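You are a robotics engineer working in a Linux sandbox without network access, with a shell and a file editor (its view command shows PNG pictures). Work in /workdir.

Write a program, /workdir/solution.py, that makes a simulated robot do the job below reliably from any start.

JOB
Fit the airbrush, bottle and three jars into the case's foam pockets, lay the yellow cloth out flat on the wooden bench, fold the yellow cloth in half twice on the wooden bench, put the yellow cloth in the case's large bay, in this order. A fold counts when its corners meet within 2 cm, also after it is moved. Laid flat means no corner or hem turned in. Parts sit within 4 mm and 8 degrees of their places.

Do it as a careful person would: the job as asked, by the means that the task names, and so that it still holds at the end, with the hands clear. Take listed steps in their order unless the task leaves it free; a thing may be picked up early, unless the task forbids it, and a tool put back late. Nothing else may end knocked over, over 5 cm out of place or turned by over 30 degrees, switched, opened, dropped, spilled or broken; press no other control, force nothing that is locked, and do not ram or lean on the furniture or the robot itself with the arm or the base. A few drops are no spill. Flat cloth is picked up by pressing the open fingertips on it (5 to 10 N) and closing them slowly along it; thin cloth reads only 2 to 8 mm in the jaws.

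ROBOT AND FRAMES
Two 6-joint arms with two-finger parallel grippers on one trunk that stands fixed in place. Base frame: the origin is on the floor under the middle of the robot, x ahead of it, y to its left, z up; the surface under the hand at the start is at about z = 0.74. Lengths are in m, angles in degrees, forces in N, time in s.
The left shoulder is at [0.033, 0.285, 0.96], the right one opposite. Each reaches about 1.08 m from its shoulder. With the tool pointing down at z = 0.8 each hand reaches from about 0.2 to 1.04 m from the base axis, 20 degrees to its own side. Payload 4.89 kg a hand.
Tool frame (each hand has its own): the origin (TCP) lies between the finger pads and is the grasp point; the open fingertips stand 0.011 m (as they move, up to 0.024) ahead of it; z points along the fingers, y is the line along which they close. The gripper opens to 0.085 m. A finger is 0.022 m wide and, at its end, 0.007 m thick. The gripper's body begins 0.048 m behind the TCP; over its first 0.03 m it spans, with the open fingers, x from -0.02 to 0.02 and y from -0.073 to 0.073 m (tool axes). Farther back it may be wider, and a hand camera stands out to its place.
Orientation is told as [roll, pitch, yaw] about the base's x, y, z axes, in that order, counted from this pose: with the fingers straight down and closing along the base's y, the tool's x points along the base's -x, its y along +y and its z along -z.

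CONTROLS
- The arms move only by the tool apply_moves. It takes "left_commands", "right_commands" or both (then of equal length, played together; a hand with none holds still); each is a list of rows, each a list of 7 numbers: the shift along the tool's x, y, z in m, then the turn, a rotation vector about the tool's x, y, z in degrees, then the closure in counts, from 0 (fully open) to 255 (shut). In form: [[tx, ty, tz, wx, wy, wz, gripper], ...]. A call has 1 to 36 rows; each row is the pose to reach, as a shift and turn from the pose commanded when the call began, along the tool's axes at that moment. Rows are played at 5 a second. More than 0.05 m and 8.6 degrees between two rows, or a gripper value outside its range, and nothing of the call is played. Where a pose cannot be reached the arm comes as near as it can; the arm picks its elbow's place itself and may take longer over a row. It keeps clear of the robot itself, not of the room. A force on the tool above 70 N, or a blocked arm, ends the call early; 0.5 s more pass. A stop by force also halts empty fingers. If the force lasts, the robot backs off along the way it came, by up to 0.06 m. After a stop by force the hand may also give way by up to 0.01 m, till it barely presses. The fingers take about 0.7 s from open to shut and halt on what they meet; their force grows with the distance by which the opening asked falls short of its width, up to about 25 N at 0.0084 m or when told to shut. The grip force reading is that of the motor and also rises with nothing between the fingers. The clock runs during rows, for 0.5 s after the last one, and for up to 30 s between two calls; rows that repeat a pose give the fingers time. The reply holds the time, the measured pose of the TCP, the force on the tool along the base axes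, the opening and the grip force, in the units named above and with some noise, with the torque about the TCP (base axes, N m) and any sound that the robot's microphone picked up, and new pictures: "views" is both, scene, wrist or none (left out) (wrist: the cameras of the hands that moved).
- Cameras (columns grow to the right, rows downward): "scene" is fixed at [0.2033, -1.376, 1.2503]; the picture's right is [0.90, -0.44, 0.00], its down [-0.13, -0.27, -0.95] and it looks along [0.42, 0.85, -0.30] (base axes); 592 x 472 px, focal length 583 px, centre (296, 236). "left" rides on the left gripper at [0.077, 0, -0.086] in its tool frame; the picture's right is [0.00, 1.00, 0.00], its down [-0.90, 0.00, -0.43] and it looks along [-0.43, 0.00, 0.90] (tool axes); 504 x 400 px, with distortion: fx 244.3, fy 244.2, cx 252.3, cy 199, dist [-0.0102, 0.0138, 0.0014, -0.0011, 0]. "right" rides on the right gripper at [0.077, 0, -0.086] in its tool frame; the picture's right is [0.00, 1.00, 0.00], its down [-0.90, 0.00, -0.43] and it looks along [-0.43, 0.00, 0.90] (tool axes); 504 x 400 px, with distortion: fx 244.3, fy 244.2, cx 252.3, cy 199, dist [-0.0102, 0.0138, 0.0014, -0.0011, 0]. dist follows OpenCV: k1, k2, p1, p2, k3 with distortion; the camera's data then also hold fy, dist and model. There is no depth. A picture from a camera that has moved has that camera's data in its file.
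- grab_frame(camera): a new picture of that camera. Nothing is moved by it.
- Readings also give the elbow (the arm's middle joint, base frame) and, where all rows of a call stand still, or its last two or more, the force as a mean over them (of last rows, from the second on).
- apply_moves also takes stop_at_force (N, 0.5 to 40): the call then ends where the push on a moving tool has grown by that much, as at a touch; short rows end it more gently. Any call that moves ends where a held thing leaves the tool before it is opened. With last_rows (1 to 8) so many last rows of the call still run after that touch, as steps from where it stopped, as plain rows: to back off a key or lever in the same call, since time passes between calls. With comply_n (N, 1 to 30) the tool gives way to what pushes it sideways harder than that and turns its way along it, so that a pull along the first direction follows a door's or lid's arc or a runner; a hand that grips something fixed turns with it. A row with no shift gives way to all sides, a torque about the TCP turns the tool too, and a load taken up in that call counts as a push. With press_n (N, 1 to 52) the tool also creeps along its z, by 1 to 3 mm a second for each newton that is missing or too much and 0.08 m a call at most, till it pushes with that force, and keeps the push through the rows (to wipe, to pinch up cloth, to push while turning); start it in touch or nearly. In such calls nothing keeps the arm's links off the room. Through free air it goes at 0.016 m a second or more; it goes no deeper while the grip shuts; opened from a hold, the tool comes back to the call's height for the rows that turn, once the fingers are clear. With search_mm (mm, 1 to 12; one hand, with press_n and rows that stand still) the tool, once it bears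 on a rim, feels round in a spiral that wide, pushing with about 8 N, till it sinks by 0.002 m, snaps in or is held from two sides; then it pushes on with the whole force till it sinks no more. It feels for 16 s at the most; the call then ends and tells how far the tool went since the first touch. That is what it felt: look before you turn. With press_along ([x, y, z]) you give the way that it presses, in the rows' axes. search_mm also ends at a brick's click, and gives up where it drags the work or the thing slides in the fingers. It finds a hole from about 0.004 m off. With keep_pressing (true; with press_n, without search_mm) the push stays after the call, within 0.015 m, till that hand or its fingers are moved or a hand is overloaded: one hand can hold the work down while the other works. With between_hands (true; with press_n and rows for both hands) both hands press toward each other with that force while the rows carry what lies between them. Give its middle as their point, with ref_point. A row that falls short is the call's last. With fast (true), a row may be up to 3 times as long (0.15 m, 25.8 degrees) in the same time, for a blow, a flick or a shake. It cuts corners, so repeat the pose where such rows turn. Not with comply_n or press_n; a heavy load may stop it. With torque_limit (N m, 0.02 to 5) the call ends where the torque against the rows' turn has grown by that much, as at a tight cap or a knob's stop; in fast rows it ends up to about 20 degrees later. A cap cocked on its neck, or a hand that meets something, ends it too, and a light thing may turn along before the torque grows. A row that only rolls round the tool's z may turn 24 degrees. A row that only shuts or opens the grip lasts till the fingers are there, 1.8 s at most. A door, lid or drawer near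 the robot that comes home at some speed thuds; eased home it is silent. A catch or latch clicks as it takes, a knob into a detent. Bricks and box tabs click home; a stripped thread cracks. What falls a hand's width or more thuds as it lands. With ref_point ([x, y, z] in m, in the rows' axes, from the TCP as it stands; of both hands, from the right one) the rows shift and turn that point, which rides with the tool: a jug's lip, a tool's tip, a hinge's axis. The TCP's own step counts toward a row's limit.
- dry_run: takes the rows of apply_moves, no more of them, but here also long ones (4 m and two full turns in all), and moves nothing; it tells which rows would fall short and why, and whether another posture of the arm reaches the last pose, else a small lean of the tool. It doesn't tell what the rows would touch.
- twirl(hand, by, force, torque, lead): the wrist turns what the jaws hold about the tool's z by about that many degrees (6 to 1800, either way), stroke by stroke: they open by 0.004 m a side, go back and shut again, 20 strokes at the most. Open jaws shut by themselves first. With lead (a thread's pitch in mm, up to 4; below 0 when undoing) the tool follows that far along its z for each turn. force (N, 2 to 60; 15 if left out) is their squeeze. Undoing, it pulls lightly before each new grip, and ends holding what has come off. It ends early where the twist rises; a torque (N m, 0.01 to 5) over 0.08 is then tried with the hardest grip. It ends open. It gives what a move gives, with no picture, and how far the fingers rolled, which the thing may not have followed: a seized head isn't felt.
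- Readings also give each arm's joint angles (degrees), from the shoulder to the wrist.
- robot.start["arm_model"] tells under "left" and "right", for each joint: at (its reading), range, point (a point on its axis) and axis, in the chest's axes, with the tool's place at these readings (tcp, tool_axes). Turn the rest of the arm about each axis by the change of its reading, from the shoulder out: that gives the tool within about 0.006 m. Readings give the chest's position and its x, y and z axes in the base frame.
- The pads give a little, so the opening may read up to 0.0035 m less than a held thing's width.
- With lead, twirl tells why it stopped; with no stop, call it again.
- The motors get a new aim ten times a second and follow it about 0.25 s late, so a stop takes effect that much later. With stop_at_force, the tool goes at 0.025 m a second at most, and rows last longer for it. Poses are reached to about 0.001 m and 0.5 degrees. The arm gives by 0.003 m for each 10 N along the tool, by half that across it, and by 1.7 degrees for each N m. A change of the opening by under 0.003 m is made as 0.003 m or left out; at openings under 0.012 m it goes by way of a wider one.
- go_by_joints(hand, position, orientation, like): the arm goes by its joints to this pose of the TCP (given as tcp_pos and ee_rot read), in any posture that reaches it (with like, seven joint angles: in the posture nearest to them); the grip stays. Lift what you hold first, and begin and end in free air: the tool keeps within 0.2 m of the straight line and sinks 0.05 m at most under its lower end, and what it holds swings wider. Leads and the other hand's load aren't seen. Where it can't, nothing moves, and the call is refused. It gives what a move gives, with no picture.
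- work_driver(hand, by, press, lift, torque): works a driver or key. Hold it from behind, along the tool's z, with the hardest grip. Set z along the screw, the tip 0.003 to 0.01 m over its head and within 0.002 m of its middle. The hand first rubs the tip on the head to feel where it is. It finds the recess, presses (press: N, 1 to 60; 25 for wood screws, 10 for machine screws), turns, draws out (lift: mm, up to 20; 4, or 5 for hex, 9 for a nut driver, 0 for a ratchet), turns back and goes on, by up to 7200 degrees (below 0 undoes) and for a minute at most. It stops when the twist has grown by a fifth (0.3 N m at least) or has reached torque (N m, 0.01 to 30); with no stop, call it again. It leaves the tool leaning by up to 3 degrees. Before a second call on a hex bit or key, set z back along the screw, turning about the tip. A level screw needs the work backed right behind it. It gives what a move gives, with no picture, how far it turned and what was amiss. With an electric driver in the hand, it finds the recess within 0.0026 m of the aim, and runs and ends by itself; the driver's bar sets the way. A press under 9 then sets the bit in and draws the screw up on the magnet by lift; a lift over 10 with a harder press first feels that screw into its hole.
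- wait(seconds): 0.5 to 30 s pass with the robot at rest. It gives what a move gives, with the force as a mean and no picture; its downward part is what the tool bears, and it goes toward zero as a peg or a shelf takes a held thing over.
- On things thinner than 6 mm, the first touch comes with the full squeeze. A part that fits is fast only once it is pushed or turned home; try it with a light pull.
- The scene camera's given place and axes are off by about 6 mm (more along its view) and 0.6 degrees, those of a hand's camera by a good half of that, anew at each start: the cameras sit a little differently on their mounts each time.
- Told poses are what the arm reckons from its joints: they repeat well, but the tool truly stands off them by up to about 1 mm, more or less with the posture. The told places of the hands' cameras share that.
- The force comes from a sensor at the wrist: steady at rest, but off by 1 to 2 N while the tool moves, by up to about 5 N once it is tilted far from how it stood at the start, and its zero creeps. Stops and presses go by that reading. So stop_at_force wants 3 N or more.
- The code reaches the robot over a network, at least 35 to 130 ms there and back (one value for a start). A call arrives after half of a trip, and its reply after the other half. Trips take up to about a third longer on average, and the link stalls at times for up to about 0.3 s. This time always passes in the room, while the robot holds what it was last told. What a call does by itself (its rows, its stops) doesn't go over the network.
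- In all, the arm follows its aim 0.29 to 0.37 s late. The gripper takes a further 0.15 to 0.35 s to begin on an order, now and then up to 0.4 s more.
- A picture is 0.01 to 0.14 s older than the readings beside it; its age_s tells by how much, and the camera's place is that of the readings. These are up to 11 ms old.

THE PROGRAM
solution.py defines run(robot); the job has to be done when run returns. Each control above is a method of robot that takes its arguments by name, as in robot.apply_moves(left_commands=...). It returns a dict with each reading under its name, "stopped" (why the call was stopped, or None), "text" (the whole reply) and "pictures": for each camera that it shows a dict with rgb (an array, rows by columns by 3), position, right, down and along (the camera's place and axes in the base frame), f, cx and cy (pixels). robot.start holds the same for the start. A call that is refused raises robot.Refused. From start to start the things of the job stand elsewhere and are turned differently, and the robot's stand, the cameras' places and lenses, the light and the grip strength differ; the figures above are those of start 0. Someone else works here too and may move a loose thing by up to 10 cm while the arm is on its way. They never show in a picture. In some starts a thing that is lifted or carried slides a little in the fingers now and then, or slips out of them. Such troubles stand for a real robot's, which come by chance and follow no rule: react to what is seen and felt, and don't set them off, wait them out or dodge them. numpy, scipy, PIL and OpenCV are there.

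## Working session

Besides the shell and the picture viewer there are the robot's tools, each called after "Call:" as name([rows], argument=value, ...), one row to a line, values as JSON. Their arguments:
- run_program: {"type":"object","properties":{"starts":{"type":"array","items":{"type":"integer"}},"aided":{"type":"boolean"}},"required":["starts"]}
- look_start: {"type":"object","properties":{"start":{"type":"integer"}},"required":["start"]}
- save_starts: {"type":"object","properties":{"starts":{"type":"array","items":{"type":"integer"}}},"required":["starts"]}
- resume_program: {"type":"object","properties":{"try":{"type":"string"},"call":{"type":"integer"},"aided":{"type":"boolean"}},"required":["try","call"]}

Start 0 reads:
clock: 0.0
left_tcp_pos: [0.5279, 0.1885, 1.0143]
left_ee_rot: [0.0, 0.0, 0.0]
left_ft_force: [0.0, 0.0, 0.0]
left_torque: [0.0, 0.0, 0.0]
left_gripper_width: 0.0853
left_grasp_force: 0.2
left_joint angles: [11.5, 4.6, 0.0, 104.3, 108.9, 90.0, 11.5]
left_elbow: [0.0919, 0.406, 1.3838]
right_tcp_pos: [0.5832, -0.2704, 1.0109]
right_ee_rot: [0.0, 0.0, 0.0]
right_ft_force: [0.0, 0.0, 0.0]
right_torque: [0.0, 0.0, 0.0]
right_gripper_width: 0.0853
right_grasp_force: 0.0
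right_joint angles: [1.7, 7.7, 0.0, 101.4, 109.1, 90.0, 1.7]
right_elbow: [0.1169, -0.411, 1.3809]
chest position: [0.0001, 0.0002, 0.9602]
chest axes: [[1.0, -0.0002, 0.0], [0.0002, 1.0, 0.0], [0.0, 0.0, 1.0]]
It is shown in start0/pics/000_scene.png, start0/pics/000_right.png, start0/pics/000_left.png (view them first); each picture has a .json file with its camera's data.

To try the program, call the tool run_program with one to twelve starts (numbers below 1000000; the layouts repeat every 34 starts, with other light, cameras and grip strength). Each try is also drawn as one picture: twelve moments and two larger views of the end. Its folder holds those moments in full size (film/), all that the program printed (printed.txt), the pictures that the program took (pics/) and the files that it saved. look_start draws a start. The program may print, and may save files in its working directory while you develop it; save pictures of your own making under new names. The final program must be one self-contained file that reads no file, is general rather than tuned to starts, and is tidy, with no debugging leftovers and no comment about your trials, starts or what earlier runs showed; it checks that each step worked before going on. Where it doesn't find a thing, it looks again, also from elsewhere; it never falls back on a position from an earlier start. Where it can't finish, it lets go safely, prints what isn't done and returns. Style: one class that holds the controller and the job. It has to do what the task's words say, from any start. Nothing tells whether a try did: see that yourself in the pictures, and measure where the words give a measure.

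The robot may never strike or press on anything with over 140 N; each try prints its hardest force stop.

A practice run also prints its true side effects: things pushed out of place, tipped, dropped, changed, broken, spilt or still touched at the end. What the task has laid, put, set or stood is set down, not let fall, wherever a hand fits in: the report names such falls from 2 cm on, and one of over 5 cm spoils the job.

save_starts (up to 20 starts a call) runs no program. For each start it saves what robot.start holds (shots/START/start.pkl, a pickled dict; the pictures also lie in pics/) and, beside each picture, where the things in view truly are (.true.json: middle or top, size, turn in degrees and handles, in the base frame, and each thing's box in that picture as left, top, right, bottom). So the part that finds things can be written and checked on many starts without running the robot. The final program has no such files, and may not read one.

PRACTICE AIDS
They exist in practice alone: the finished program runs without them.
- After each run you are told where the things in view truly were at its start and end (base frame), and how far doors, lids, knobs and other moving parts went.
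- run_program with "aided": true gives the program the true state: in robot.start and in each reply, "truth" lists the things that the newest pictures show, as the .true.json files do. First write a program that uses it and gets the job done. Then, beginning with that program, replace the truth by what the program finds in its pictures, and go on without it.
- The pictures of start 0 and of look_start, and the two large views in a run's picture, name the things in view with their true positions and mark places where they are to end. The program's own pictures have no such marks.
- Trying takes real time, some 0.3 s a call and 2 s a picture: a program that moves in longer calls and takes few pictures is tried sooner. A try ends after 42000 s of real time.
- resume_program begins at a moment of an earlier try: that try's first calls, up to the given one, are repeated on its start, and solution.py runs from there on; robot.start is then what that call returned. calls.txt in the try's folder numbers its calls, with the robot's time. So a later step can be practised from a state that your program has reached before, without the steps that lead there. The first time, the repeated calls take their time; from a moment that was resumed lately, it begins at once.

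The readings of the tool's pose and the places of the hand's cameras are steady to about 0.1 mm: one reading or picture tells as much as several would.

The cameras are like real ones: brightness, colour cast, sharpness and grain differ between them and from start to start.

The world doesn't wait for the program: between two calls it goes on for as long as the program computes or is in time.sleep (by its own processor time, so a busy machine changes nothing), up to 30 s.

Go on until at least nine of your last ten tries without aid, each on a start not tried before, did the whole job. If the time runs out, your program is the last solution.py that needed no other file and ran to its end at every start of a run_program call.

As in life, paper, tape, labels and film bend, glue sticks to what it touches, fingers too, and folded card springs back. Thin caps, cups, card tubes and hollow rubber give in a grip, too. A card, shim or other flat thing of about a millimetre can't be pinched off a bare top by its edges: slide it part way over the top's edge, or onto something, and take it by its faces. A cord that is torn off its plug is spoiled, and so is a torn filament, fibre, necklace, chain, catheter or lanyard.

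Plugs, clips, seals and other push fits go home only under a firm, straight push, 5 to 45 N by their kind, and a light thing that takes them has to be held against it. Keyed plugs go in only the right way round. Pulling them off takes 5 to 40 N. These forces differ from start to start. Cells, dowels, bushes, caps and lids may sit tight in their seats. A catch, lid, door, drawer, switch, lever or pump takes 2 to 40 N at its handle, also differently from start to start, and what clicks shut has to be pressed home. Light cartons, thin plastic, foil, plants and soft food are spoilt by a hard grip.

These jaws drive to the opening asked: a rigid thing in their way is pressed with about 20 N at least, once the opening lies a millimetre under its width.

```bash
cd /workdir; ls -laR . | head -50; nproc; free -g; python3 -c "import sys; print(sys.version)"; pip list 2>/dev/null
```

```text
.:
total 16
drwxr-xr-x  4 agent agent 4096 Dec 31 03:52 .
drwxr-xr-x 22 root  root  4096 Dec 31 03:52 ..
drwxr-xr-x  2 agent agent 4096 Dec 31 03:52 pics
drwxr-xr-x  3 agent agent 4096 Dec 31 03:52 start0

./pics:
total 8
drwxr-xr-x 2 agent agent 4096 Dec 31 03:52 .
drwxr-xr-x 4 agent agent 4096 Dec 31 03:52 ..

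./start0:
total 12
drwxr-xr-x 3 agent agent 4096 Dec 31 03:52 .
drwxr-xr-x 4 agent agent 4096 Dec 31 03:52 ..
drwxr-xr-x 2 agent agent 4096 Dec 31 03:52 pics

./start0/pics:
total 904
drwxr-xr-x 2 agent agent   4096 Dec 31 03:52 .
drwxr-xr-x 3 agent agent   4096 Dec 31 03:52 ..
-rw-r--r-- 1 agent agent    274 Jan  1  1970 000_left.json
-rw-r--r-- 1 agent agent 283492 Jan  1  1970 000_left.png
-rw-r--r-- 1 agent agent    276 Jan  1  1970 000_right.json
-rw-r--r-- 1 agent agent 218337 Jan  1  1970 000_right.png
-rw-r--r-- 1 agent agent    196 Jan  1  1970 000_scene.json
-rw-r--r-- 1 agent agent 395700 Jan  1  1970 000_scene.png
2
               total        used        free      shared  buff/cache   available
Mem:               3           0           3           0           0           3
Swap:              0           0           0
3.13.15 (main, Aug  5 2026, 12:25:43) [GCC 15.3.0]
```

View /workdir/start0/pics/000_scene.png

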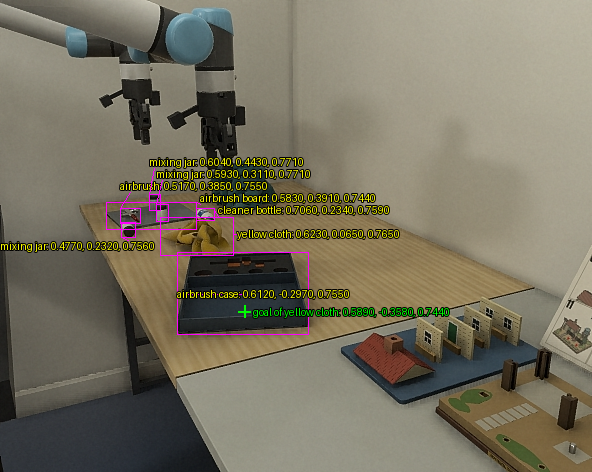

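View /workdir/start0/pics/000_right.png

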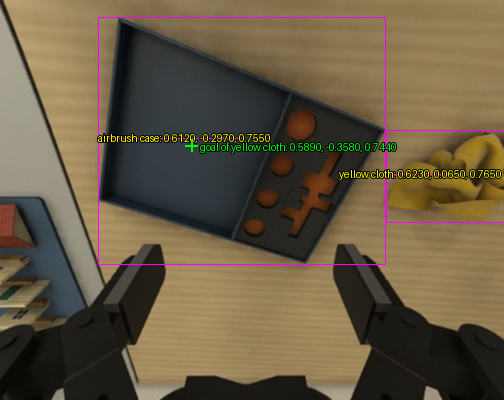

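View /workdir/start0/pics/000_left.png

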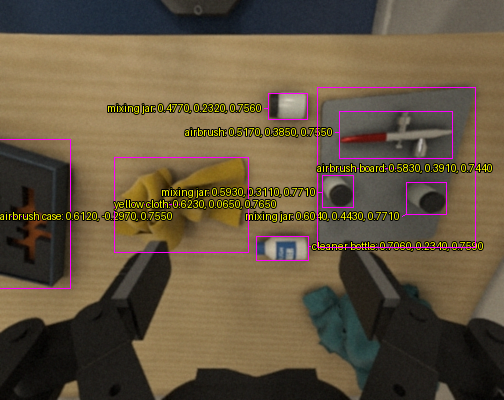

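Call:
save_starts(starts=[0,1,2,3,4,5,6,7,8,9,10,11,12,13,14,15,16,17,18,19])

```text
shots/0: start.pkl, pics/000_scene.true.json, pics/000_right.true.json, pics/000_left.true.json
shots/1: start.pkl, pics/000_scene.true.json, pics/000_right.true.json, pics/000_left.true.json
shots/2: start.pkl, pics/000_scene.true.json, pics/000_right.true.json, pics/000_left.true.json
shots/3: start.pkl, pics/000_scene.true.json, pics/000_right.true.json, pics/000_left.true.json
shots/4: start.pkl, pics/000_scene.true.json, pics/000_right.true.json, pics/000_left.true.json
shots/5: start.pkl, pics/000_scene.true.json, pics/000_right.true.json, pics/000_left.true.json
shots/6: start.pkl, pics/000_scene.true.json, pics/000_right.true.json, pics/000_left.true.json
shots/7: start.pkl, pics/000_scene.true.json, pics/000_right.true.json, pics/000_left.true.json
shots/8: start.pkl, pics/000_scene.true.json, pics/000_right.true.json, pics/000_left.true.json
shots/9: start.pkl, pics/000_scene.true.json, pics/000_right.true.json, pics/000_left.true.json
shots/10: start.pkl, pics/000_scene.true.json, pics/000_right.true.json, pics/000_left.true.json
shots/11: start.pkl, pics/000_scene.true.json, pics/000_right.true.json, pics/000_left.true.json
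shots/12: start.pkl, pics/000_scene.true.json, pics/000_right.true.json, pics/000_left.true.json
shots/13: start.pkl, pics/000_scene.true.json, pics/000_right.true.json, pics/000_left.true.json
shots/14: start.pkl, pics/000_scene.true.json, pics/000_right.true.json, pics/000_left.true.json
shots/15: start.pkl, pics/000_scene.true.json, pics/000_right.true.json, pics/000_left.true.json
shots/16: start.pkl, pics/000_scene.true.json, pics/000_right.true.json, pics/000_left.true.json
shots/17: start.pkl, pics/000_scene.true.json, pics/000_right.true.json, pics/000_left.true.json
shots/18: start.pkl, pics/000_scene.true.json, pics/000_right.true.json, pics/000_left.true.json
shots/19: start.pkl, pics/000_scene.true.json, pics/000_right.true.json, pics/000_left.true.json
```

```bash
cd /workdir; cat start0/pics/*.json; python3 -c "
import numpy, scipy, cv2, PIL; print(numpy.__version__, scipy.__version__, cv2.__version__, PIL.__version__)"; python3 -c "import matplotlib" ; python3 -c "import mujoco"; which gcc g++ cc
```

```text
{"position": [0.4507, 0.1886, 1.1017], "right": [0.0019, 1.0, 0.0013], "down": [0.9021, -0.0023, 0.4316], "along": [0.4316, 0.0003, -0.9021], "f": 244.3, "cx": 252.3, "cy": 199.0, "fy": 244.2, "dist": [-0.0102, 0.0138, 0.0014, -0.0011, 0], "model": "radial", "age_s": 0.096}{"position": [0.5056, -0.2698, 1.0967], "right": [0.0028, 1.0, 0.0007], "down": [0.9019, -0.0028, 0.4319], "along": [0.4319, -0.0006, -0.9019], "f": 244.3, "cx": 252.3, "cy": 199.0, "fy": 244.2, "dist": [-0.0102, 0.0138, 0.0014, -0.0011, 0], "model": "radial", "age_s": 0.069}{"position": [0.2033, -1.376, 1.2503], "right": [0.897, -0.4421, 0.0], "down": [-0.1339, -0.2717, -0.953], "along": [0.4213, 0.8548, -0.3029], "f": 582.6, "cx": 296.0, "cy": 236.0, "age_s": 0.078}2.3.5 1.16.1 4.12.0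 12.3.0Traceback (most recent call last):
  File "<string>", line 1, in <module>
    import matplotlib
ModuleNotFoundError: No module named 'matplotlib'
which: no gcc in (/usr/local/sbin:/usr/local/bin:/usr/sbin:/usr/bin:/sbin:/bin)
which: no g++ in (/usr/local/sbin:/usr/local/bin:/usr/sbin:/usr/bin:/sbin:/bin)
which: no cc in (/usr/local/sbin:/usr/local/bin:/usr/sbin:/usr/bin:/sbin:/bin)
```

```bash
cd /workdir; ls shots/0 shots/0/pics; cat shots/0/pics/000_scene.true.json; echo; python3 -c "
import pickle
d=pickle.load(open('shots/0/start.pkl','rb'))
for k,v in d.items():
    if k=='pictures':
        for c,p in v.items():
            print(c,{a:(b.shape if a=='rgb' else b) for a,b in p.items()})
    else: print(k,repr(v))
"
```

```text
shots/0:
pics
start.pkl

shots/0/pics:
000_left.json
000_left.png
000_left.true.json
000_right.json
000_right.png
000_right.true.json
000_scene.json
000_scene.png
000_scene.true.json
{"time_s": 0.0, "things": [{"name": "airbrush case", "centre": [0.612, -0.297, 0.755], "size": [0.24, 0.344, 0.03], "yaw": 159.0, "tilt": 0, "foot_top_z": [0.74, 0.77], "box": [177, 252, 308, 334]}, {"name": "airbrush", "centre": [0.517, 0.385, 0.755], "size": [0.15, 0.064, 0.016], "yaw": -85.0, "tilt": 2, "foot_top_z": [0.744, 0.767], "box": [120, 208, 140, 223]}, {"name": "mixing jar", "centre": [0.477, 0.232, 0.756], "size": [0.032, 0.032, 0.046], "yaw": -1.0, "tilt": 90, "foot_top_z": [0.737, 0.775], "box": [121, 222, 135, 237]}, {"name": "mixing jar", "centre": [0.593, 0.311, 0.771], "size": [0.032, 0.032, 0.046], "yaw": -160.0, "tilt": 0, "foot_top_z": [0.748, 0.794], "box": [156, 204, 168, 221]}, {"name": "mixing jar", "centre": [0.604, 0.443, 0.771], "size": [0.032, 0.032, 0.046], "yaw": -65.0, "tilt": 0, "foot_top_z": [0.748, 0.794], "box": [149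, 194, 160, 210]}, {"name": "cleaner bottle", "centre": [0.706, 0.234, 0.759], "size": [0.039, 0.039, 0.084], "yaw": -180.0, "tilt": 90, "foot_top_z": [0.732, 0.786], "box": [196, 208, 214, 220]}, {"name": "yellow cloth", "centre": [0.623, 0.065, 0.765], "corners": [[0.685, -0.051, 0.745], [0.666, 0.162, 0.755], [0.55, 0.167, 0.741], [0.623, -0.037, 0.743]], "top_z": 0.816, "own_corners": [[0.606, 0.04, 0.741], [0.685, -0.051, 0.745], [0.603, 0.175, 0.757], [0.582, 0.178, 0.741]], "lies_open": 0.2, "box": [160, 217, 233, 255]}, {"name": "wooden bench", "top": [0.795, 0.045, 0.74], "size": [1.19, 0.79], "yaw": -90.0}, {"name": "case's large bay", "top": [0.589, -0.358, 0.744], "size": [0.232, 0.204], "yaw": 159.0}, {"name": "airbrush board", "centre": [0.583, 0.391, 0.744], "size": [0.2, 0.24, 0.008], "yaw": -85.0, "tilt": 0, "foot_top_z": [0.74, 0.748], "box": [106, 202, 196, 229]}]}
stopped None
text 'clock: 0.0\nleft_tcp_pos: [0.5279, 0.1885, 1.0143]\nleft_ee_rot: [0.0, 0.0, 0.0]\nleft_ft_force: [0.0, 0.0, 0.0]\nleft_torque: [0.0, 0.0, 0.0]\nleft_gripper_width: 0.0853\nleft_grasp_force: 0.2\nleft_joint angles: [11.5, 4.6, 0.0, 104.3, 108.9, 90.0, 11.5]\nleft_elbow: [0.0919, 0.406, 1.3838]\nright_tcp_pos: [0.5832, -0.2704, 1.0109]\nright_ee_rot: [0.0, 0.0, 0.0]\nright_ft_force: [0.0, 0.0, 0.0]\nright_torque: [0.0, 0.0, 0.0]\nright_gripper_width: 0.0853\nright_grasp_force: 0.0\nright_joint angles: [1.7, 7.7, 0.0, 101.4, 109.1, 90.0, 1.7]\nright_elbow: [0.1169, -0.411, 1.3809]\nchest position: [0.0001, 0.0002, 0.9602]\nchest axes: [[1.0, -0.0002, 0.0], [0.0002, 1.0, 0.0], [0.0, 0.0, 1.0]]'
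clock 0.0
left_tcp_pos [0.5279, 0.1885, 1.0143]
left_ee_rot [0.0, 0.0, 0.0]
left_ft_force [0.0, 0.0, 0.0]
left_torque [0.0, 0.0, 0.0]
left_gripper_width 0.0853
left_grasp_force 0.2
left_joint angles [11.5, 4.6, 0.0, 104.3, 108.9, 90.0, 11.5]
left_elbow [0.0919, 0.406, 1.3838]
right_tcp_pos [0.5832, -0.2704, 1.0109]
right_ee_rot [0.0, 0.0, 0.0]
right_ft_force [0.0, 0.0, 0.0]
right_torque [0.0, 0.0, 0.0]
right_gripper_width 0.0853
right_grasp_force 0.0
right_joint angles [1.7, 7.7, 0.0, 101.4, 109.1, 90.0, 1.7]
right_elbow [0.1169, -0.411, 1.3809]
chest position [0.0001, 0.0002, 0.9602]
chest axes [[1.0, -0.0002, 0.0], [0.0002, 1.0, 0.0], [0.0, 0.0, 1.0]]
scene {'position': array([ 0.2033, -1.376 ,  1.2503]), 'right': array([ 0.897 , -0.4421,  0.    ]), 'down': array([-0.1339, -0.2717, -0.953 ]), 'along': array([ 0.4213,  0.8548, -0.3029]), 'f': 582.6, 'cx': 296.0, 'cy': 236.0, 'age_s': 0.078, 'rgb': (472, 592, 3)}
right {'position': array([ 0.5056, -0.2698,  1.0967]), 'right': array([2.8e-03, 1.0e+00, 7.0e-04]), 'down': array([ 0.9019, -0.0028,  0.4319]), 'along': array([ 4.319e-01, -6.000e-04, -9.019e-01]), 'f': 244.3, 'cx': 252.3, 'cy': 199.0, 'fy': 244.2, 'dist': array([-0.0102,  0.0138,  0.0014, -0.0011,  0.    ]), 'model': 'radial', 'age_s': 0.069, 'rgb': (400, 504, 3)}
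left {'position': array([0.4507, 0.1886, 1.1017]), 'right': array([0.0019, 1.    , 0.0013]), 'down': array([ 0.9021, -0.0023,  0.4316]), 'along': array([ 4.316e-01,  3.000e-04, -9.021e-01]), 'f': 244.3, 'cx': 252.3, 'cy': 199.0, 'fy': 244.2, 'dist': array([-0.0102,  0.0138,  0.0014, -0.0011,  0.    ]), 'model': 'radial', 'age_s': 0.096, 'rgb': (400, 504, 3)}
arm_model {'left': {'at': [11.45, 4.57, 0.0, 104.33, 108.89, 90.01, 11.48], 'range': [[-170.0, 170.0], [-95.0, 112.0], [0.0, 0.0], [2.0, 164.0], [-66.0, 273.0], [-170.0, 170.0], [-175.0, 175.0]], 'point': [[0.06, 0.42, 0.0], [0.0326, 0.2847, 0.0], [0.0326, 0.2847, 0.0], [0.0918, 0.4064, 0.4237], [0.4553, 0.3328, 0.2967], [0.43, 0.2083, 0.2967], [0.528, 0.1885, 0.1966]], 'axis': [[0.0, 0.0, -1.0], [0.1986, 0.9801, 0.0], [0.0, 0.0, 0.0], [0.1986, 0.9801, 0.0], [-0.1986, -0.9801, 0.0], [0.9801, -0.1986, -0.0002], [0.0002, -0.0003, 1.0]], 'slides': [False, False, False, False, False, False, False], 'tcp': [0.528, 0.1885, 0.0546], 'tool_axes': [[-1.0, -0.0005, 0.0002], [-0.0005, 1.0, 0.0003], [-0.0002, 0.0003, -1.0]]}, 'right': {'at': [1.7, 7.72, 0.0, 101.38, 109.12, 90.0, 1.71], 'range': [[-170.0, 170.0], [-95.0, 112.0], [0.0, 0.0], [2.0, 164.0], [-66.0, 273.0], [-170.0, 170.0], [-175.0, 175.0]], 'point': [[0.06, -0.42, 0.0], [0.0559, -0.2821, 0.0], [0.0559, -0.2821, 0.0], [0.1168, -0.4113, 0.4211], [0.4871, -0.4003, 0.2929], [0.4833, -0.2734, 0.2929], [0.5833, -0.2704, 0.193]], 'axis': [[0.0, 0.0, 1.0], [-0.0297, 0.9996, 0.0], [0.0, 0.0, 0.0], [-0.0297, 0.9996, 0.0], [0.0297, -0.9996, 0.0], [-0.9996, -0.0297, -0.0005], [0.0005, 0.0, -1.0]], 'slides': [False, False, False, False, False, False, False], 'tcp': [0.5834, -0.2704, 0.0509], 'tool_axes': [[-1.0, 0.0002, -0.0005], [0.0002, 1.0, 0.0], [0.0005, 0.0, -1.0]]}}
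```

Call:
save_starts(starts=[20,21,22,23])

```text
shots/20: start.pkl, pics/000_scene.true.json, pics/000_right.true.json, pics/000_left.true.json
shots/21: start.pkl, pics/000_scene.true.json, pics/000_right.true.json, pics/000_left.true.json
shots/22: start.pkl, pics/000_scene.true.json, pics/000_right.true.json, pics/000_left.true.json
shots/23: start.pkl, pics/000_scene.true.json, pics/000_right.true.json, pics/000_left.true.json
```

```bash
cd /workdir; mkdir -p tools v; cat > tools/sheet.py <<'E'
import pickle,sys,cv2,numpy as np
def sheet(ss,name):
    rows=[]
    for s in ss:
        d=pickle.load(open(f'shots/{s}/start.pkl','rb'))['pictures']
        sc=cv2.resize(d['scene']['rgb'],(502,400))
        r=np.hstack([sc,d['right']['rgb'],d['left']['rgb']]).copy()
        cv2.putText(r,str(s),(5,25),0,1,(255,0,0),2)
        rows.append(r)
    cv2.imwrite(name,np.vstack(rows)[...,::-1])
for i in range(6): sheet(range(4*i,4*i+4),f'v/sheet{i}.png')
E
python3 tools/sheet.py
python3 - <<'E'
import json
for s in range(24):
    t=json.load(open(f'/workdir/shots/{s}/pics/000_scene.true.json'))['things']
    print('---',s)
    for o in t:
        if o['name']=='yellow cloth': print('  cloth',o['centre'],o['top_z'],o['lies_open'])
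        elif 'bay' in o['name']: pass
        else: print('  ',o['name'],o.get('centre',o.get('top')),o.get('size') if (s<3 or 'bench' in o['name']) else '',o.get('yaw'),o.get('tilt'))
E
```

```text
--- 0
   airbrush case [0.612, -0.297, 0.755] [0.24, 0.344, 0.03] 159.0 0
   airbrush [0.517, 0.385, 0.755] [0.15, 0.064, 0.016] -85.0 2
   mixing jar [0.477, 0.232, 0.756] [0.032, 0.032, 0.046] -1.0 90
   mixing jar [0.593, 0.311, 0.771] [0.032, 0.032, 0.046] -160.0 0
   mixing jar [0.604, 0.443, 0.771] [0.032, 0.032, 0.046] -65.0 0
   cleaner bottle [0.706, 0.234, 0.759] [0.039, 0.039, 0.084] -180.0 90
  cloth [0.623, 0.065, 0.765] 0.816 0.2
   wooden bench [0.795, 0.045, 0.74] [1.19, 0.79] -90.0 None
   airbrush board [0.583, 0.391, 0.744] [0.2, 0.24, 0.008] -85.0 0
--- 1
   airbrush case [0.598, -0.149, 0.755] [0.24, 0.344, 0.03] 5.0 0
   airbrush [0.443, 0.42, 0.755] [0.15, 0.064, 0.016] -79.0 2
   mixing jar [0.46, 0.577, 0.756] [0.032, 0.032, 0.046] 11.0 90
   mixing jar [0.559, 0.584, 0.756] [0.032, 0.032, 0.046] -167.0 90
   mixing jar [0.579, 0.497, 0.771] [0.032, 0.032, 0.046] -79.0 0
   cleaner bottle [0.531, 0.353, 0.79] [0.039, 0.039, 0.084] 48.0 0
  cloth [0.624, 0.199, 0.766] 0.821 0.2
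   wooden bench [0.745, 0.095, 0.74] [1.19, 0.79] -90.0 None
   airbrush board [0.507, 0.432, 0.744] [0.2, 0.24, 0.008] -79.0 0
--- 2
   airbrush case [0.455, -0.26, 0.755] [0.24, 0.344, 0.03] -176.0 0
   airbrush [0.329, 0.294, 0.755] [0.15, 0.064, 0.016] 11.0 10
   mixing jar [0.481, 0.526, 0.756] [0.032, 0.032, 0.046] -178.0 90
   mixing jar [0.561, 0.483, 0.771] [0.032, 0.032, 0.046] -72.0 0
   mixing jar [0.614, 0.397, 0.756] [0.032, 0.032, 0.046] -93.0 90
   cleaner bottle [0.544, 0.228, 0.759] [0.039, 0.039, 0.084] 1.0 90
  cloth [0.531, 0.077, 0.765] 0.817 0.2
   wooden bench [0.645, 0.045, 0.74] [1.19, 0.79] -90.0 None
   airbrush board [0.445, 0.385, 0.744] [0.2, 0.24, 0.008] -90.0 0
   teal club t-shirt [0.747, 0.432, 0.784] None None None
--- 3
   airbrush case [0.515, -0.246, 0.755]  -14.0 0
   airbrush [0.416, 0.382, 0.755]  -91.0 2
   mixing jar [0.594, 0.42, 0.771]  -96.0 0
   mixing jar [0.533, 0.232, 0.757]  -175.0 91
   mixing jar [0.501, 0.389, 0.771]  -13.0 0
   cleaner bottle [0.67, 0.319, 0.759]  91.0 90
  cloth [0.536, 0.141, 0.77] 0.82 0.21
   wooden bench [0.695, 0.045, 0.74] [1.19, 0.79] -90.0 None
   teal club t-shirt [0.797, 0.432, 0.784]  None None
   airbrush board [0.482, 0.382, 0.744]  -91.0 0
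--- 4
   airbrush case [0.549, -0.249, 0.755]  -4.0 0
   airbrush [0.479, 0.435, 0.755]  -90.0 2
   mixing jar [0.59, 0.586, 0.756]  174.0 90
   mixing jar [0.523, 0.291, 0.756]  178.0 90
   mixing jar [0.554, 0.493, 0.771]  97.0 0
   cleaner bottle [0.717, 0.281, 0.759]  -136.0 90
  cloth [0.605, 0.13, 0.768] 0.828 0.19
   wooden bench [0.745, 0.095, 0.74] [1.19, 0.79] -90.0 None
   airbrush board [0.545, 0.435, 0.744]  -90.0 0
   teal club t-shirt [0.847, 0.482, 0.784]  None None
--- 5
   airbrush case [0.651, -0.158, 0.755]  -155.0 0
   airbrush [0.623, 0.487, 0.755]  -106.0 2
   mixing jar [0.73, 0.52, 0.771]  -71.0 0
   mixing jar [0.778, 0.377, 0.771]  -39.0 0
   mixing jar [0.779, 0.495, 0.771]  -106.0 0
   cleaner bottle [0.681, 0.399, 0.79]  8.0 0
  cloth [0.69, 0.136, 0.768] 0.818 0.2
   wooden bench [0.845, 0.145, 0.74] [1.19, 0.79] -90.0 None
   airbrush board [0.686, 0.469, 0.744]  -106.0 0
--- 6
   airbrush case [0.675, -0.267, 0.755]  177.0 0
   airbrush [0.533, 0.445, 0.755]  -92.0 2
   mixing jar [0.62, 0.537, 0.771]  6.0 0
   mixing jar [0.624, 0.294, 0.757]  167.0 88
   mixing jar [0.722, 0.291, 0.756]  -171.0 90
   cleaner bottle [0.615, 0.419, 0.79]  -169.0 0
  cloth [0.636, 0.163, 0.766] 0.817 0.21
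   wooden bench [0.845, 0.095, 0.74] [1.19, 0.79] -90.0 None
   airbrush board [0.599, 0.443, 0.744]  -92.0 0
   teal club t-shirt [0.947, 0.482, 0.784]  None None
--- 7
   airbrush case [0.685, -0.194, 0.755]  175.0 0
   airbrush [0.579, 0.435, 0.755]  -90.0 2
   mixing jar [0.686, 0.524, 0.771]  -161.0 0
   mixing jar [0.524, 0.287, 0.756]  0.0 90
   mixing jar [0.659, 0.375, 0.771]  -23.0 0
   cleaner bottle [0.834, 0.342, 0.76]  84.0 90
  cloth [0.641, 0.171, 0.768] 0.828 0.19
   wooden bench [0.845, 0.095, 0.74] [1.19, 0.79] -90.0 None
   airbrush board [0.645, 0.435, 0.744]  -90.0 0
   teal club t-shirt [0.947, 0.482, 0.784]  None None
--- 8
   airbrush case [0.465, -0.162, 0.755]  11.0 0
   airbrush [0.329, 0.317, 0.753]  -41.0 11
   mixing jar [0.533, 0.529, 0.756]  179.0 90
   mixing jar [0.442, 0.455, 0.771]  -5.0 0
   mixing jar [0.541, 0.237, 0.756]  -176.0 90
   cleaner bottle [0.56, 0.375, 0.79]  152.0 0
  cloth [0.478, 0.113, 0.765] 0.805 0.17
   wooden bench [0.645, 0.045, 0.74] [1.19, 0.79] -90.0 None
   airbrush board [0.452, 0.379, 0.744]  -87.0 0
   teal club t-shirt [0.747, 0.432, 0.784]  None None
--- 9
   airbrush case [0.574, -0.137, 0.755]  -1.0 0
   airbrush [0.381, 0.43, 0.755]  -87.0 2
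   mixing jar [0.507, 0.469, 0.771]  -154.0 0
   mixing jar [0.457, 0.39, 0.771]  -71.0 0
   mixing jar [0.521, 0.581, 0.756]  1.0 90
   cleaner bottle [0.472, 0.259, 0.759]  6.0 90
  cloth [0.611, 0.127, 0.768] 0.818 0.19
   wooden bench [0.695, 0.095, 0.74] [1.19, 0.79] -90.0 None
   airbrush board [0.446, 0.434, 0.744]  -87.0 0
   teal club t-shirt [0.797, 0.482, 0.784]  None None
--- 10
   airbrush case [0.676, -0.232, 0.755]  168.0 0
   airbrush [0.527, 0.421, 0.755]  -91.0 2
   mixing jar [0.759, 0.381, 0.756]  86.0 90
   mixing jar [0.6, 0.34, 0.771]  -140.0 0
   mixing jar [0.676, 0.566, 0.756]  3.0 90
   cleaner bottle [0.653, 0.44, 0.79]  174.0 0
  cloth [0.758, 0.124, 0.766] 0.818 0.17
   wooden bench [0.845, 0.095, 0.74] [1.19, 0.79] -90.0 None
   airbrush board [0.592, 0.42, 0.744]  -91.0 0
--- 11
   airbrush case [0.512, -0.269, 0.755]  -165.0 0
   airbrush [0.39, 0.326, 0.755]  -82.0 2
   mixing jar [0.624, 0.419, 0.763]  165.0 0
   mixing jar [0.629, 0.246, 0.763]  -12.0 0
   mixing jar [0.511, 0.201, 0.756]  -174.0 90
   cleaner bottle [0.468, 0.376, 0.79]  56.0 0
  cloth [0.594, 0.015, 0.772] 0.834 0.2
   wooden bench [0.695, -0.005, 0.74] [1.19, 0.79] -90.0 None
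   airbrush board [0.455, 0.336, 0.744]  -82.0 0
   teal club t-shirt [0.797, 0.382, 0.784]  None None
--- 12
   airbrush case [0.681, -0.431, 0.755]  -158.0 0
   airbrush [0.538, 0.312, 0.755]  -79.0 2
   mixing jar [0.636, 0.482, 0.756]  -173.0 90
   mixing jar [0.573, 0.471, 0.756]  -171.0 90
   mixing jar [0.735, 0.217, 0.763]  26.0 0
   cleaner bottle [0.702, 0.351, 0.79]  -102.0 0
  cloth [0.691, 0.009, 0.765] 0.822 0.21
   wooden bench [0.845, -0.005, 0.74] [1.19, 0.79] -90.0 None
   airbrush board [0.603, 0.325, 0.744]  -79.0 0
--- 13
   airbrush case [0.608, -0.224, 0.755]  -106.0 0
   airbrush [0.529, 0.485, 0.755]  -90.0 2
   mixing jar [0.52, 0.635, 0.756]  -6.0 90
   mixing jar [0.649, 0.344, 0.756]  -179.0 90
   mixing jar [0.711, 0.535, 0.771]  -114.0 0
   cleaner bottle [0.784, 0.434, 0.759]  92.0 90
  cloth [0.619, 0.151, 0.768] 0.835 0.21
   wooden bench [0.795, 0.145, 0.74] [1.19, 0.79] -90.0 None
   airbrush board [0.595, 0.485, 0.744]  -90.0 0
--- 14
   airbrush case [0.566, -0.315, 0.755]  -161.0 0
   airbrush [0.423, 0.318, 0.754]  -34.0 9
   mixing jar [0.581, 0.361, 0.771]  -29.0 0
   mixing jar [0.559, 0.23, 0.771]  147.0 0
   mixing jar [0.647, 0.455, 0.756]  -179.0 90
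   cleaner bottle [0.736, 0.34, 0.76]  91.0 90
  cloth [0.544, -0.05, 0.763] 0.809 0.19
   wooden bench [0.745, -0.005, 0.74] [1.19, 0.79] -90.0 None
   airbrush board [0.548, 0.319, 0.744]  -93.0 0
   teal club t-shirt [0.847, 0.382, 0.784]  None None
--- 15
   airbrush case [0.509, -0.21, 0.755]  -87.0 0
   airbrush [0.376, 0.407, 0.754]  -33.0 10
   mixing jar [0.659, 0.483, 0.756]  92.0 90
   mixing jar [0.5, 0.583, 0.756]  2.0 90
   mixing jar [0.449, 0.517, 0.771]  -25.0 0
   cleaner bottle [0.596, 0.287, 0.759]  -180.0 90
  cloth [0.486, 0.148, 0.77] 0.819 0.19
   wooden bench [0.695, 0.095, 0.74] [1.19, 0.79] -90.0 None
   airbrush board [0.498, 0.445, 0.744]  -89.0 0
   teal club t-shirt [0.797, 0.482, 0.784]  None None
--- 16
   airbrush case [0.602, -0.236, 0.755]  177.0 0
   airbrush [0.569, 0.385, 0.755]  -89.0 2
   mixing jar [0.632, 0.474, 0.771]  79.0 0
   mixing jar [0.528, 0.534, 0.756]  -3.0 90
   mixing jar [0.801, 0.385, 0.756]  -92.0 90
   cleaner bottle [0.749, 0.331, 0.79]  -88.0 0
  cloth [0.71, 0.031, 0.764] 0.82 0.21
   wooden bench [0.845, 0.045, 0.74] [1.19, 0.79] -90.0 None
   airbrush board [0.634, 0.387, 0.744]  -89.0 0
--- 17
   airbrush case [0.581, -0.252, 0.755]  -165.0 0
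   airbrush [0.428, 0.506, 0.756]  -48.0 14
   mixing jar [0.711, 0.419, 0.756]  -81.0 90
   mixing jar [0.467, 0.288, 0.756]  5.0 90
   mixing jar [0.614, 0.507, 0.771]  23.0 0
   cleaner bottle [0.589, 0.357, 0.79]  179.0 0
  cloth [0.633, 0.134, 0.765] 0.824 0.18
   wooden bench [0.745, 0.095, 0.74] [1.19, 0.79] -90.0 None
   airbrush board [0.541, 0.434, 0.744]  -92.0 0
   teal club t-shirt [0.847, 0.482, 0.784]  None None
--- 18
   airbrush case [0.619, -0.172, 0.755]  -172.0 0
   airbrush [0.528, 0.446, 0.755]  -66.0 2
   mixing jar [0.611, 0.467, 0.771]  -44.0 0
   mixing jar [0.69, 0.508, 0.771]  -143.0 0
   mixing jar [0.592, 0.564, 0.771]  2.0 0
   cleaner bottle [0.699, 0.422, 0.79]  12.0 0
  cloth [0.684, 0.16, 0.763] 0.818 0.24
   wooden bench [0.795, 0.145, 0.74] [1.19, 0.79] -90.0 None
   airbrush board [0.588, 0.474, 0.744]  -66.0 0
--- 19
   airbrush case [0.609, -0.337, 0.755]  173.0 0
   airbrush [0.436, 0.263, 0.754]  -7.0 9
   mixing jar [0.609, 0.481, 0.756]  -6.0 90
   mixing jar [0.656, 0.483, 0.756]  4.0 90
   mixing jar [0.675, 0.362, 0.771]  103.0 0
   cleaner bottle [0.649, 0.157, 0.76]  -179.0 90
  cloth [0.618, 0.044, 0.766] 0.828 0.23
   wooden bench [0.745, -0.005, 0.74] [1.19, 0.79] -90.0 None
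   airbrush board [0.557, 0.333, 0.744]  -89.0 0
   teal club t-shirt [0.847, 0.382, 0.784]  None None
--- 20
   airbrush case [0.621, -0.295, 0.755]  -167.0 0
   airbrush [0.544, 0.386, 0.754]  -10.0 8
   mixing jar [0.66, 0.261, 0.771]  -173.0 0
   mixing jar [0.752, 0.314, 0.771]  -132.0 0
   mixing jar [0.809, 0.468, 0.756]  172.0 90
   cleaner bottle [0.729, 0.237, 0.79]  142.0 0
  cloth [0.716, 0.014, 0.767] 0.832 0.2
   wooden bench [0.845, -0.005, 0.74] [1.19, 0.79] -90.0 None
   airbrush board [0.666, 0.339, 0.744]  -94.0 0
   teal club t-shirt [0.947, 0.382, 0.784]  None None
--- 21
   airbrush case [0.48, -0.062, 0.755]  10.0 0
   airbrush [0.378, 0.511, 0.755]  -95.0 2
   mixing jar [0.442, 0.447, 0.771]  93.0 0
   mixing jar [0.473, 0.576, 0.771]  -50.0 0
   mixing jar [0.278, 0.552, 0.756]  -94.0 90
   cleaner bottle [0.538, 0.484, 0.79]  -85.0 0
  cloth [0.478, 0.236, 0.766] 0.83 0.23
   wooden bench [0.645, 0.145, 0.74] [1.19, 0.79] -90.0 None
   airbrush board [0.444, 0.505, 0.744]  -95.0 0
   teal club t-shirt [0.747, 0.533, 0.784]  None None
--- 22
   airbrush case [0.531, -0.233, 0.755]  171.0 0
   airbrush [0.412, 0.528, 0.754]  -117.0 9
   mixing jar [0.514, 0.579, 0.756]  -175.0 90
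   mixing jar [0.582, 0.449, 0.771]  -174.0 0
   mixing jar [0.338, 0.339, 0.756]  100.0 90
   cleaner bottle [0.664, 0.3, 0.76]  -137.0 90
  cloth [0.593, 0.112, 0.769] 0.815 0.19
   wooden bench [0.695, 0.095, 0.74] [1.19, 0.79] -90.0 None
   airbrush board [0.492, 0.433, 0.744]  -82.0 0
   teal club t-shirt [0.797, 0.482, 0.784]  None None
--- 23
   airbrush case [0.581, -0.298, 0.755]  178.0 0
   airbrush [0.372, 0.359, 0.754]  -19.0 9
   mixing jar [0.602, 0.39, 0.771]  -107.0 0
   mixing jar [0.335, 0.262, 0.756]  -88.0 90
   mixing jar [0.488, 0.233, 0.771]  112.0 0
   cleaner bottle [0.69, 0.296, 0.759]  95.0 90
  cloth [0.529, 0.096, 0.766] 0.812 0.22
   wooden bench [0.695, -0.005, 0.74] [1.19, 0.79] -90.0 None
   teal club t-shirt [0.797, 0.382, 0.784]  None None
   airbrush board [0.5, 0.316, 0.744]  -85.0 0
```

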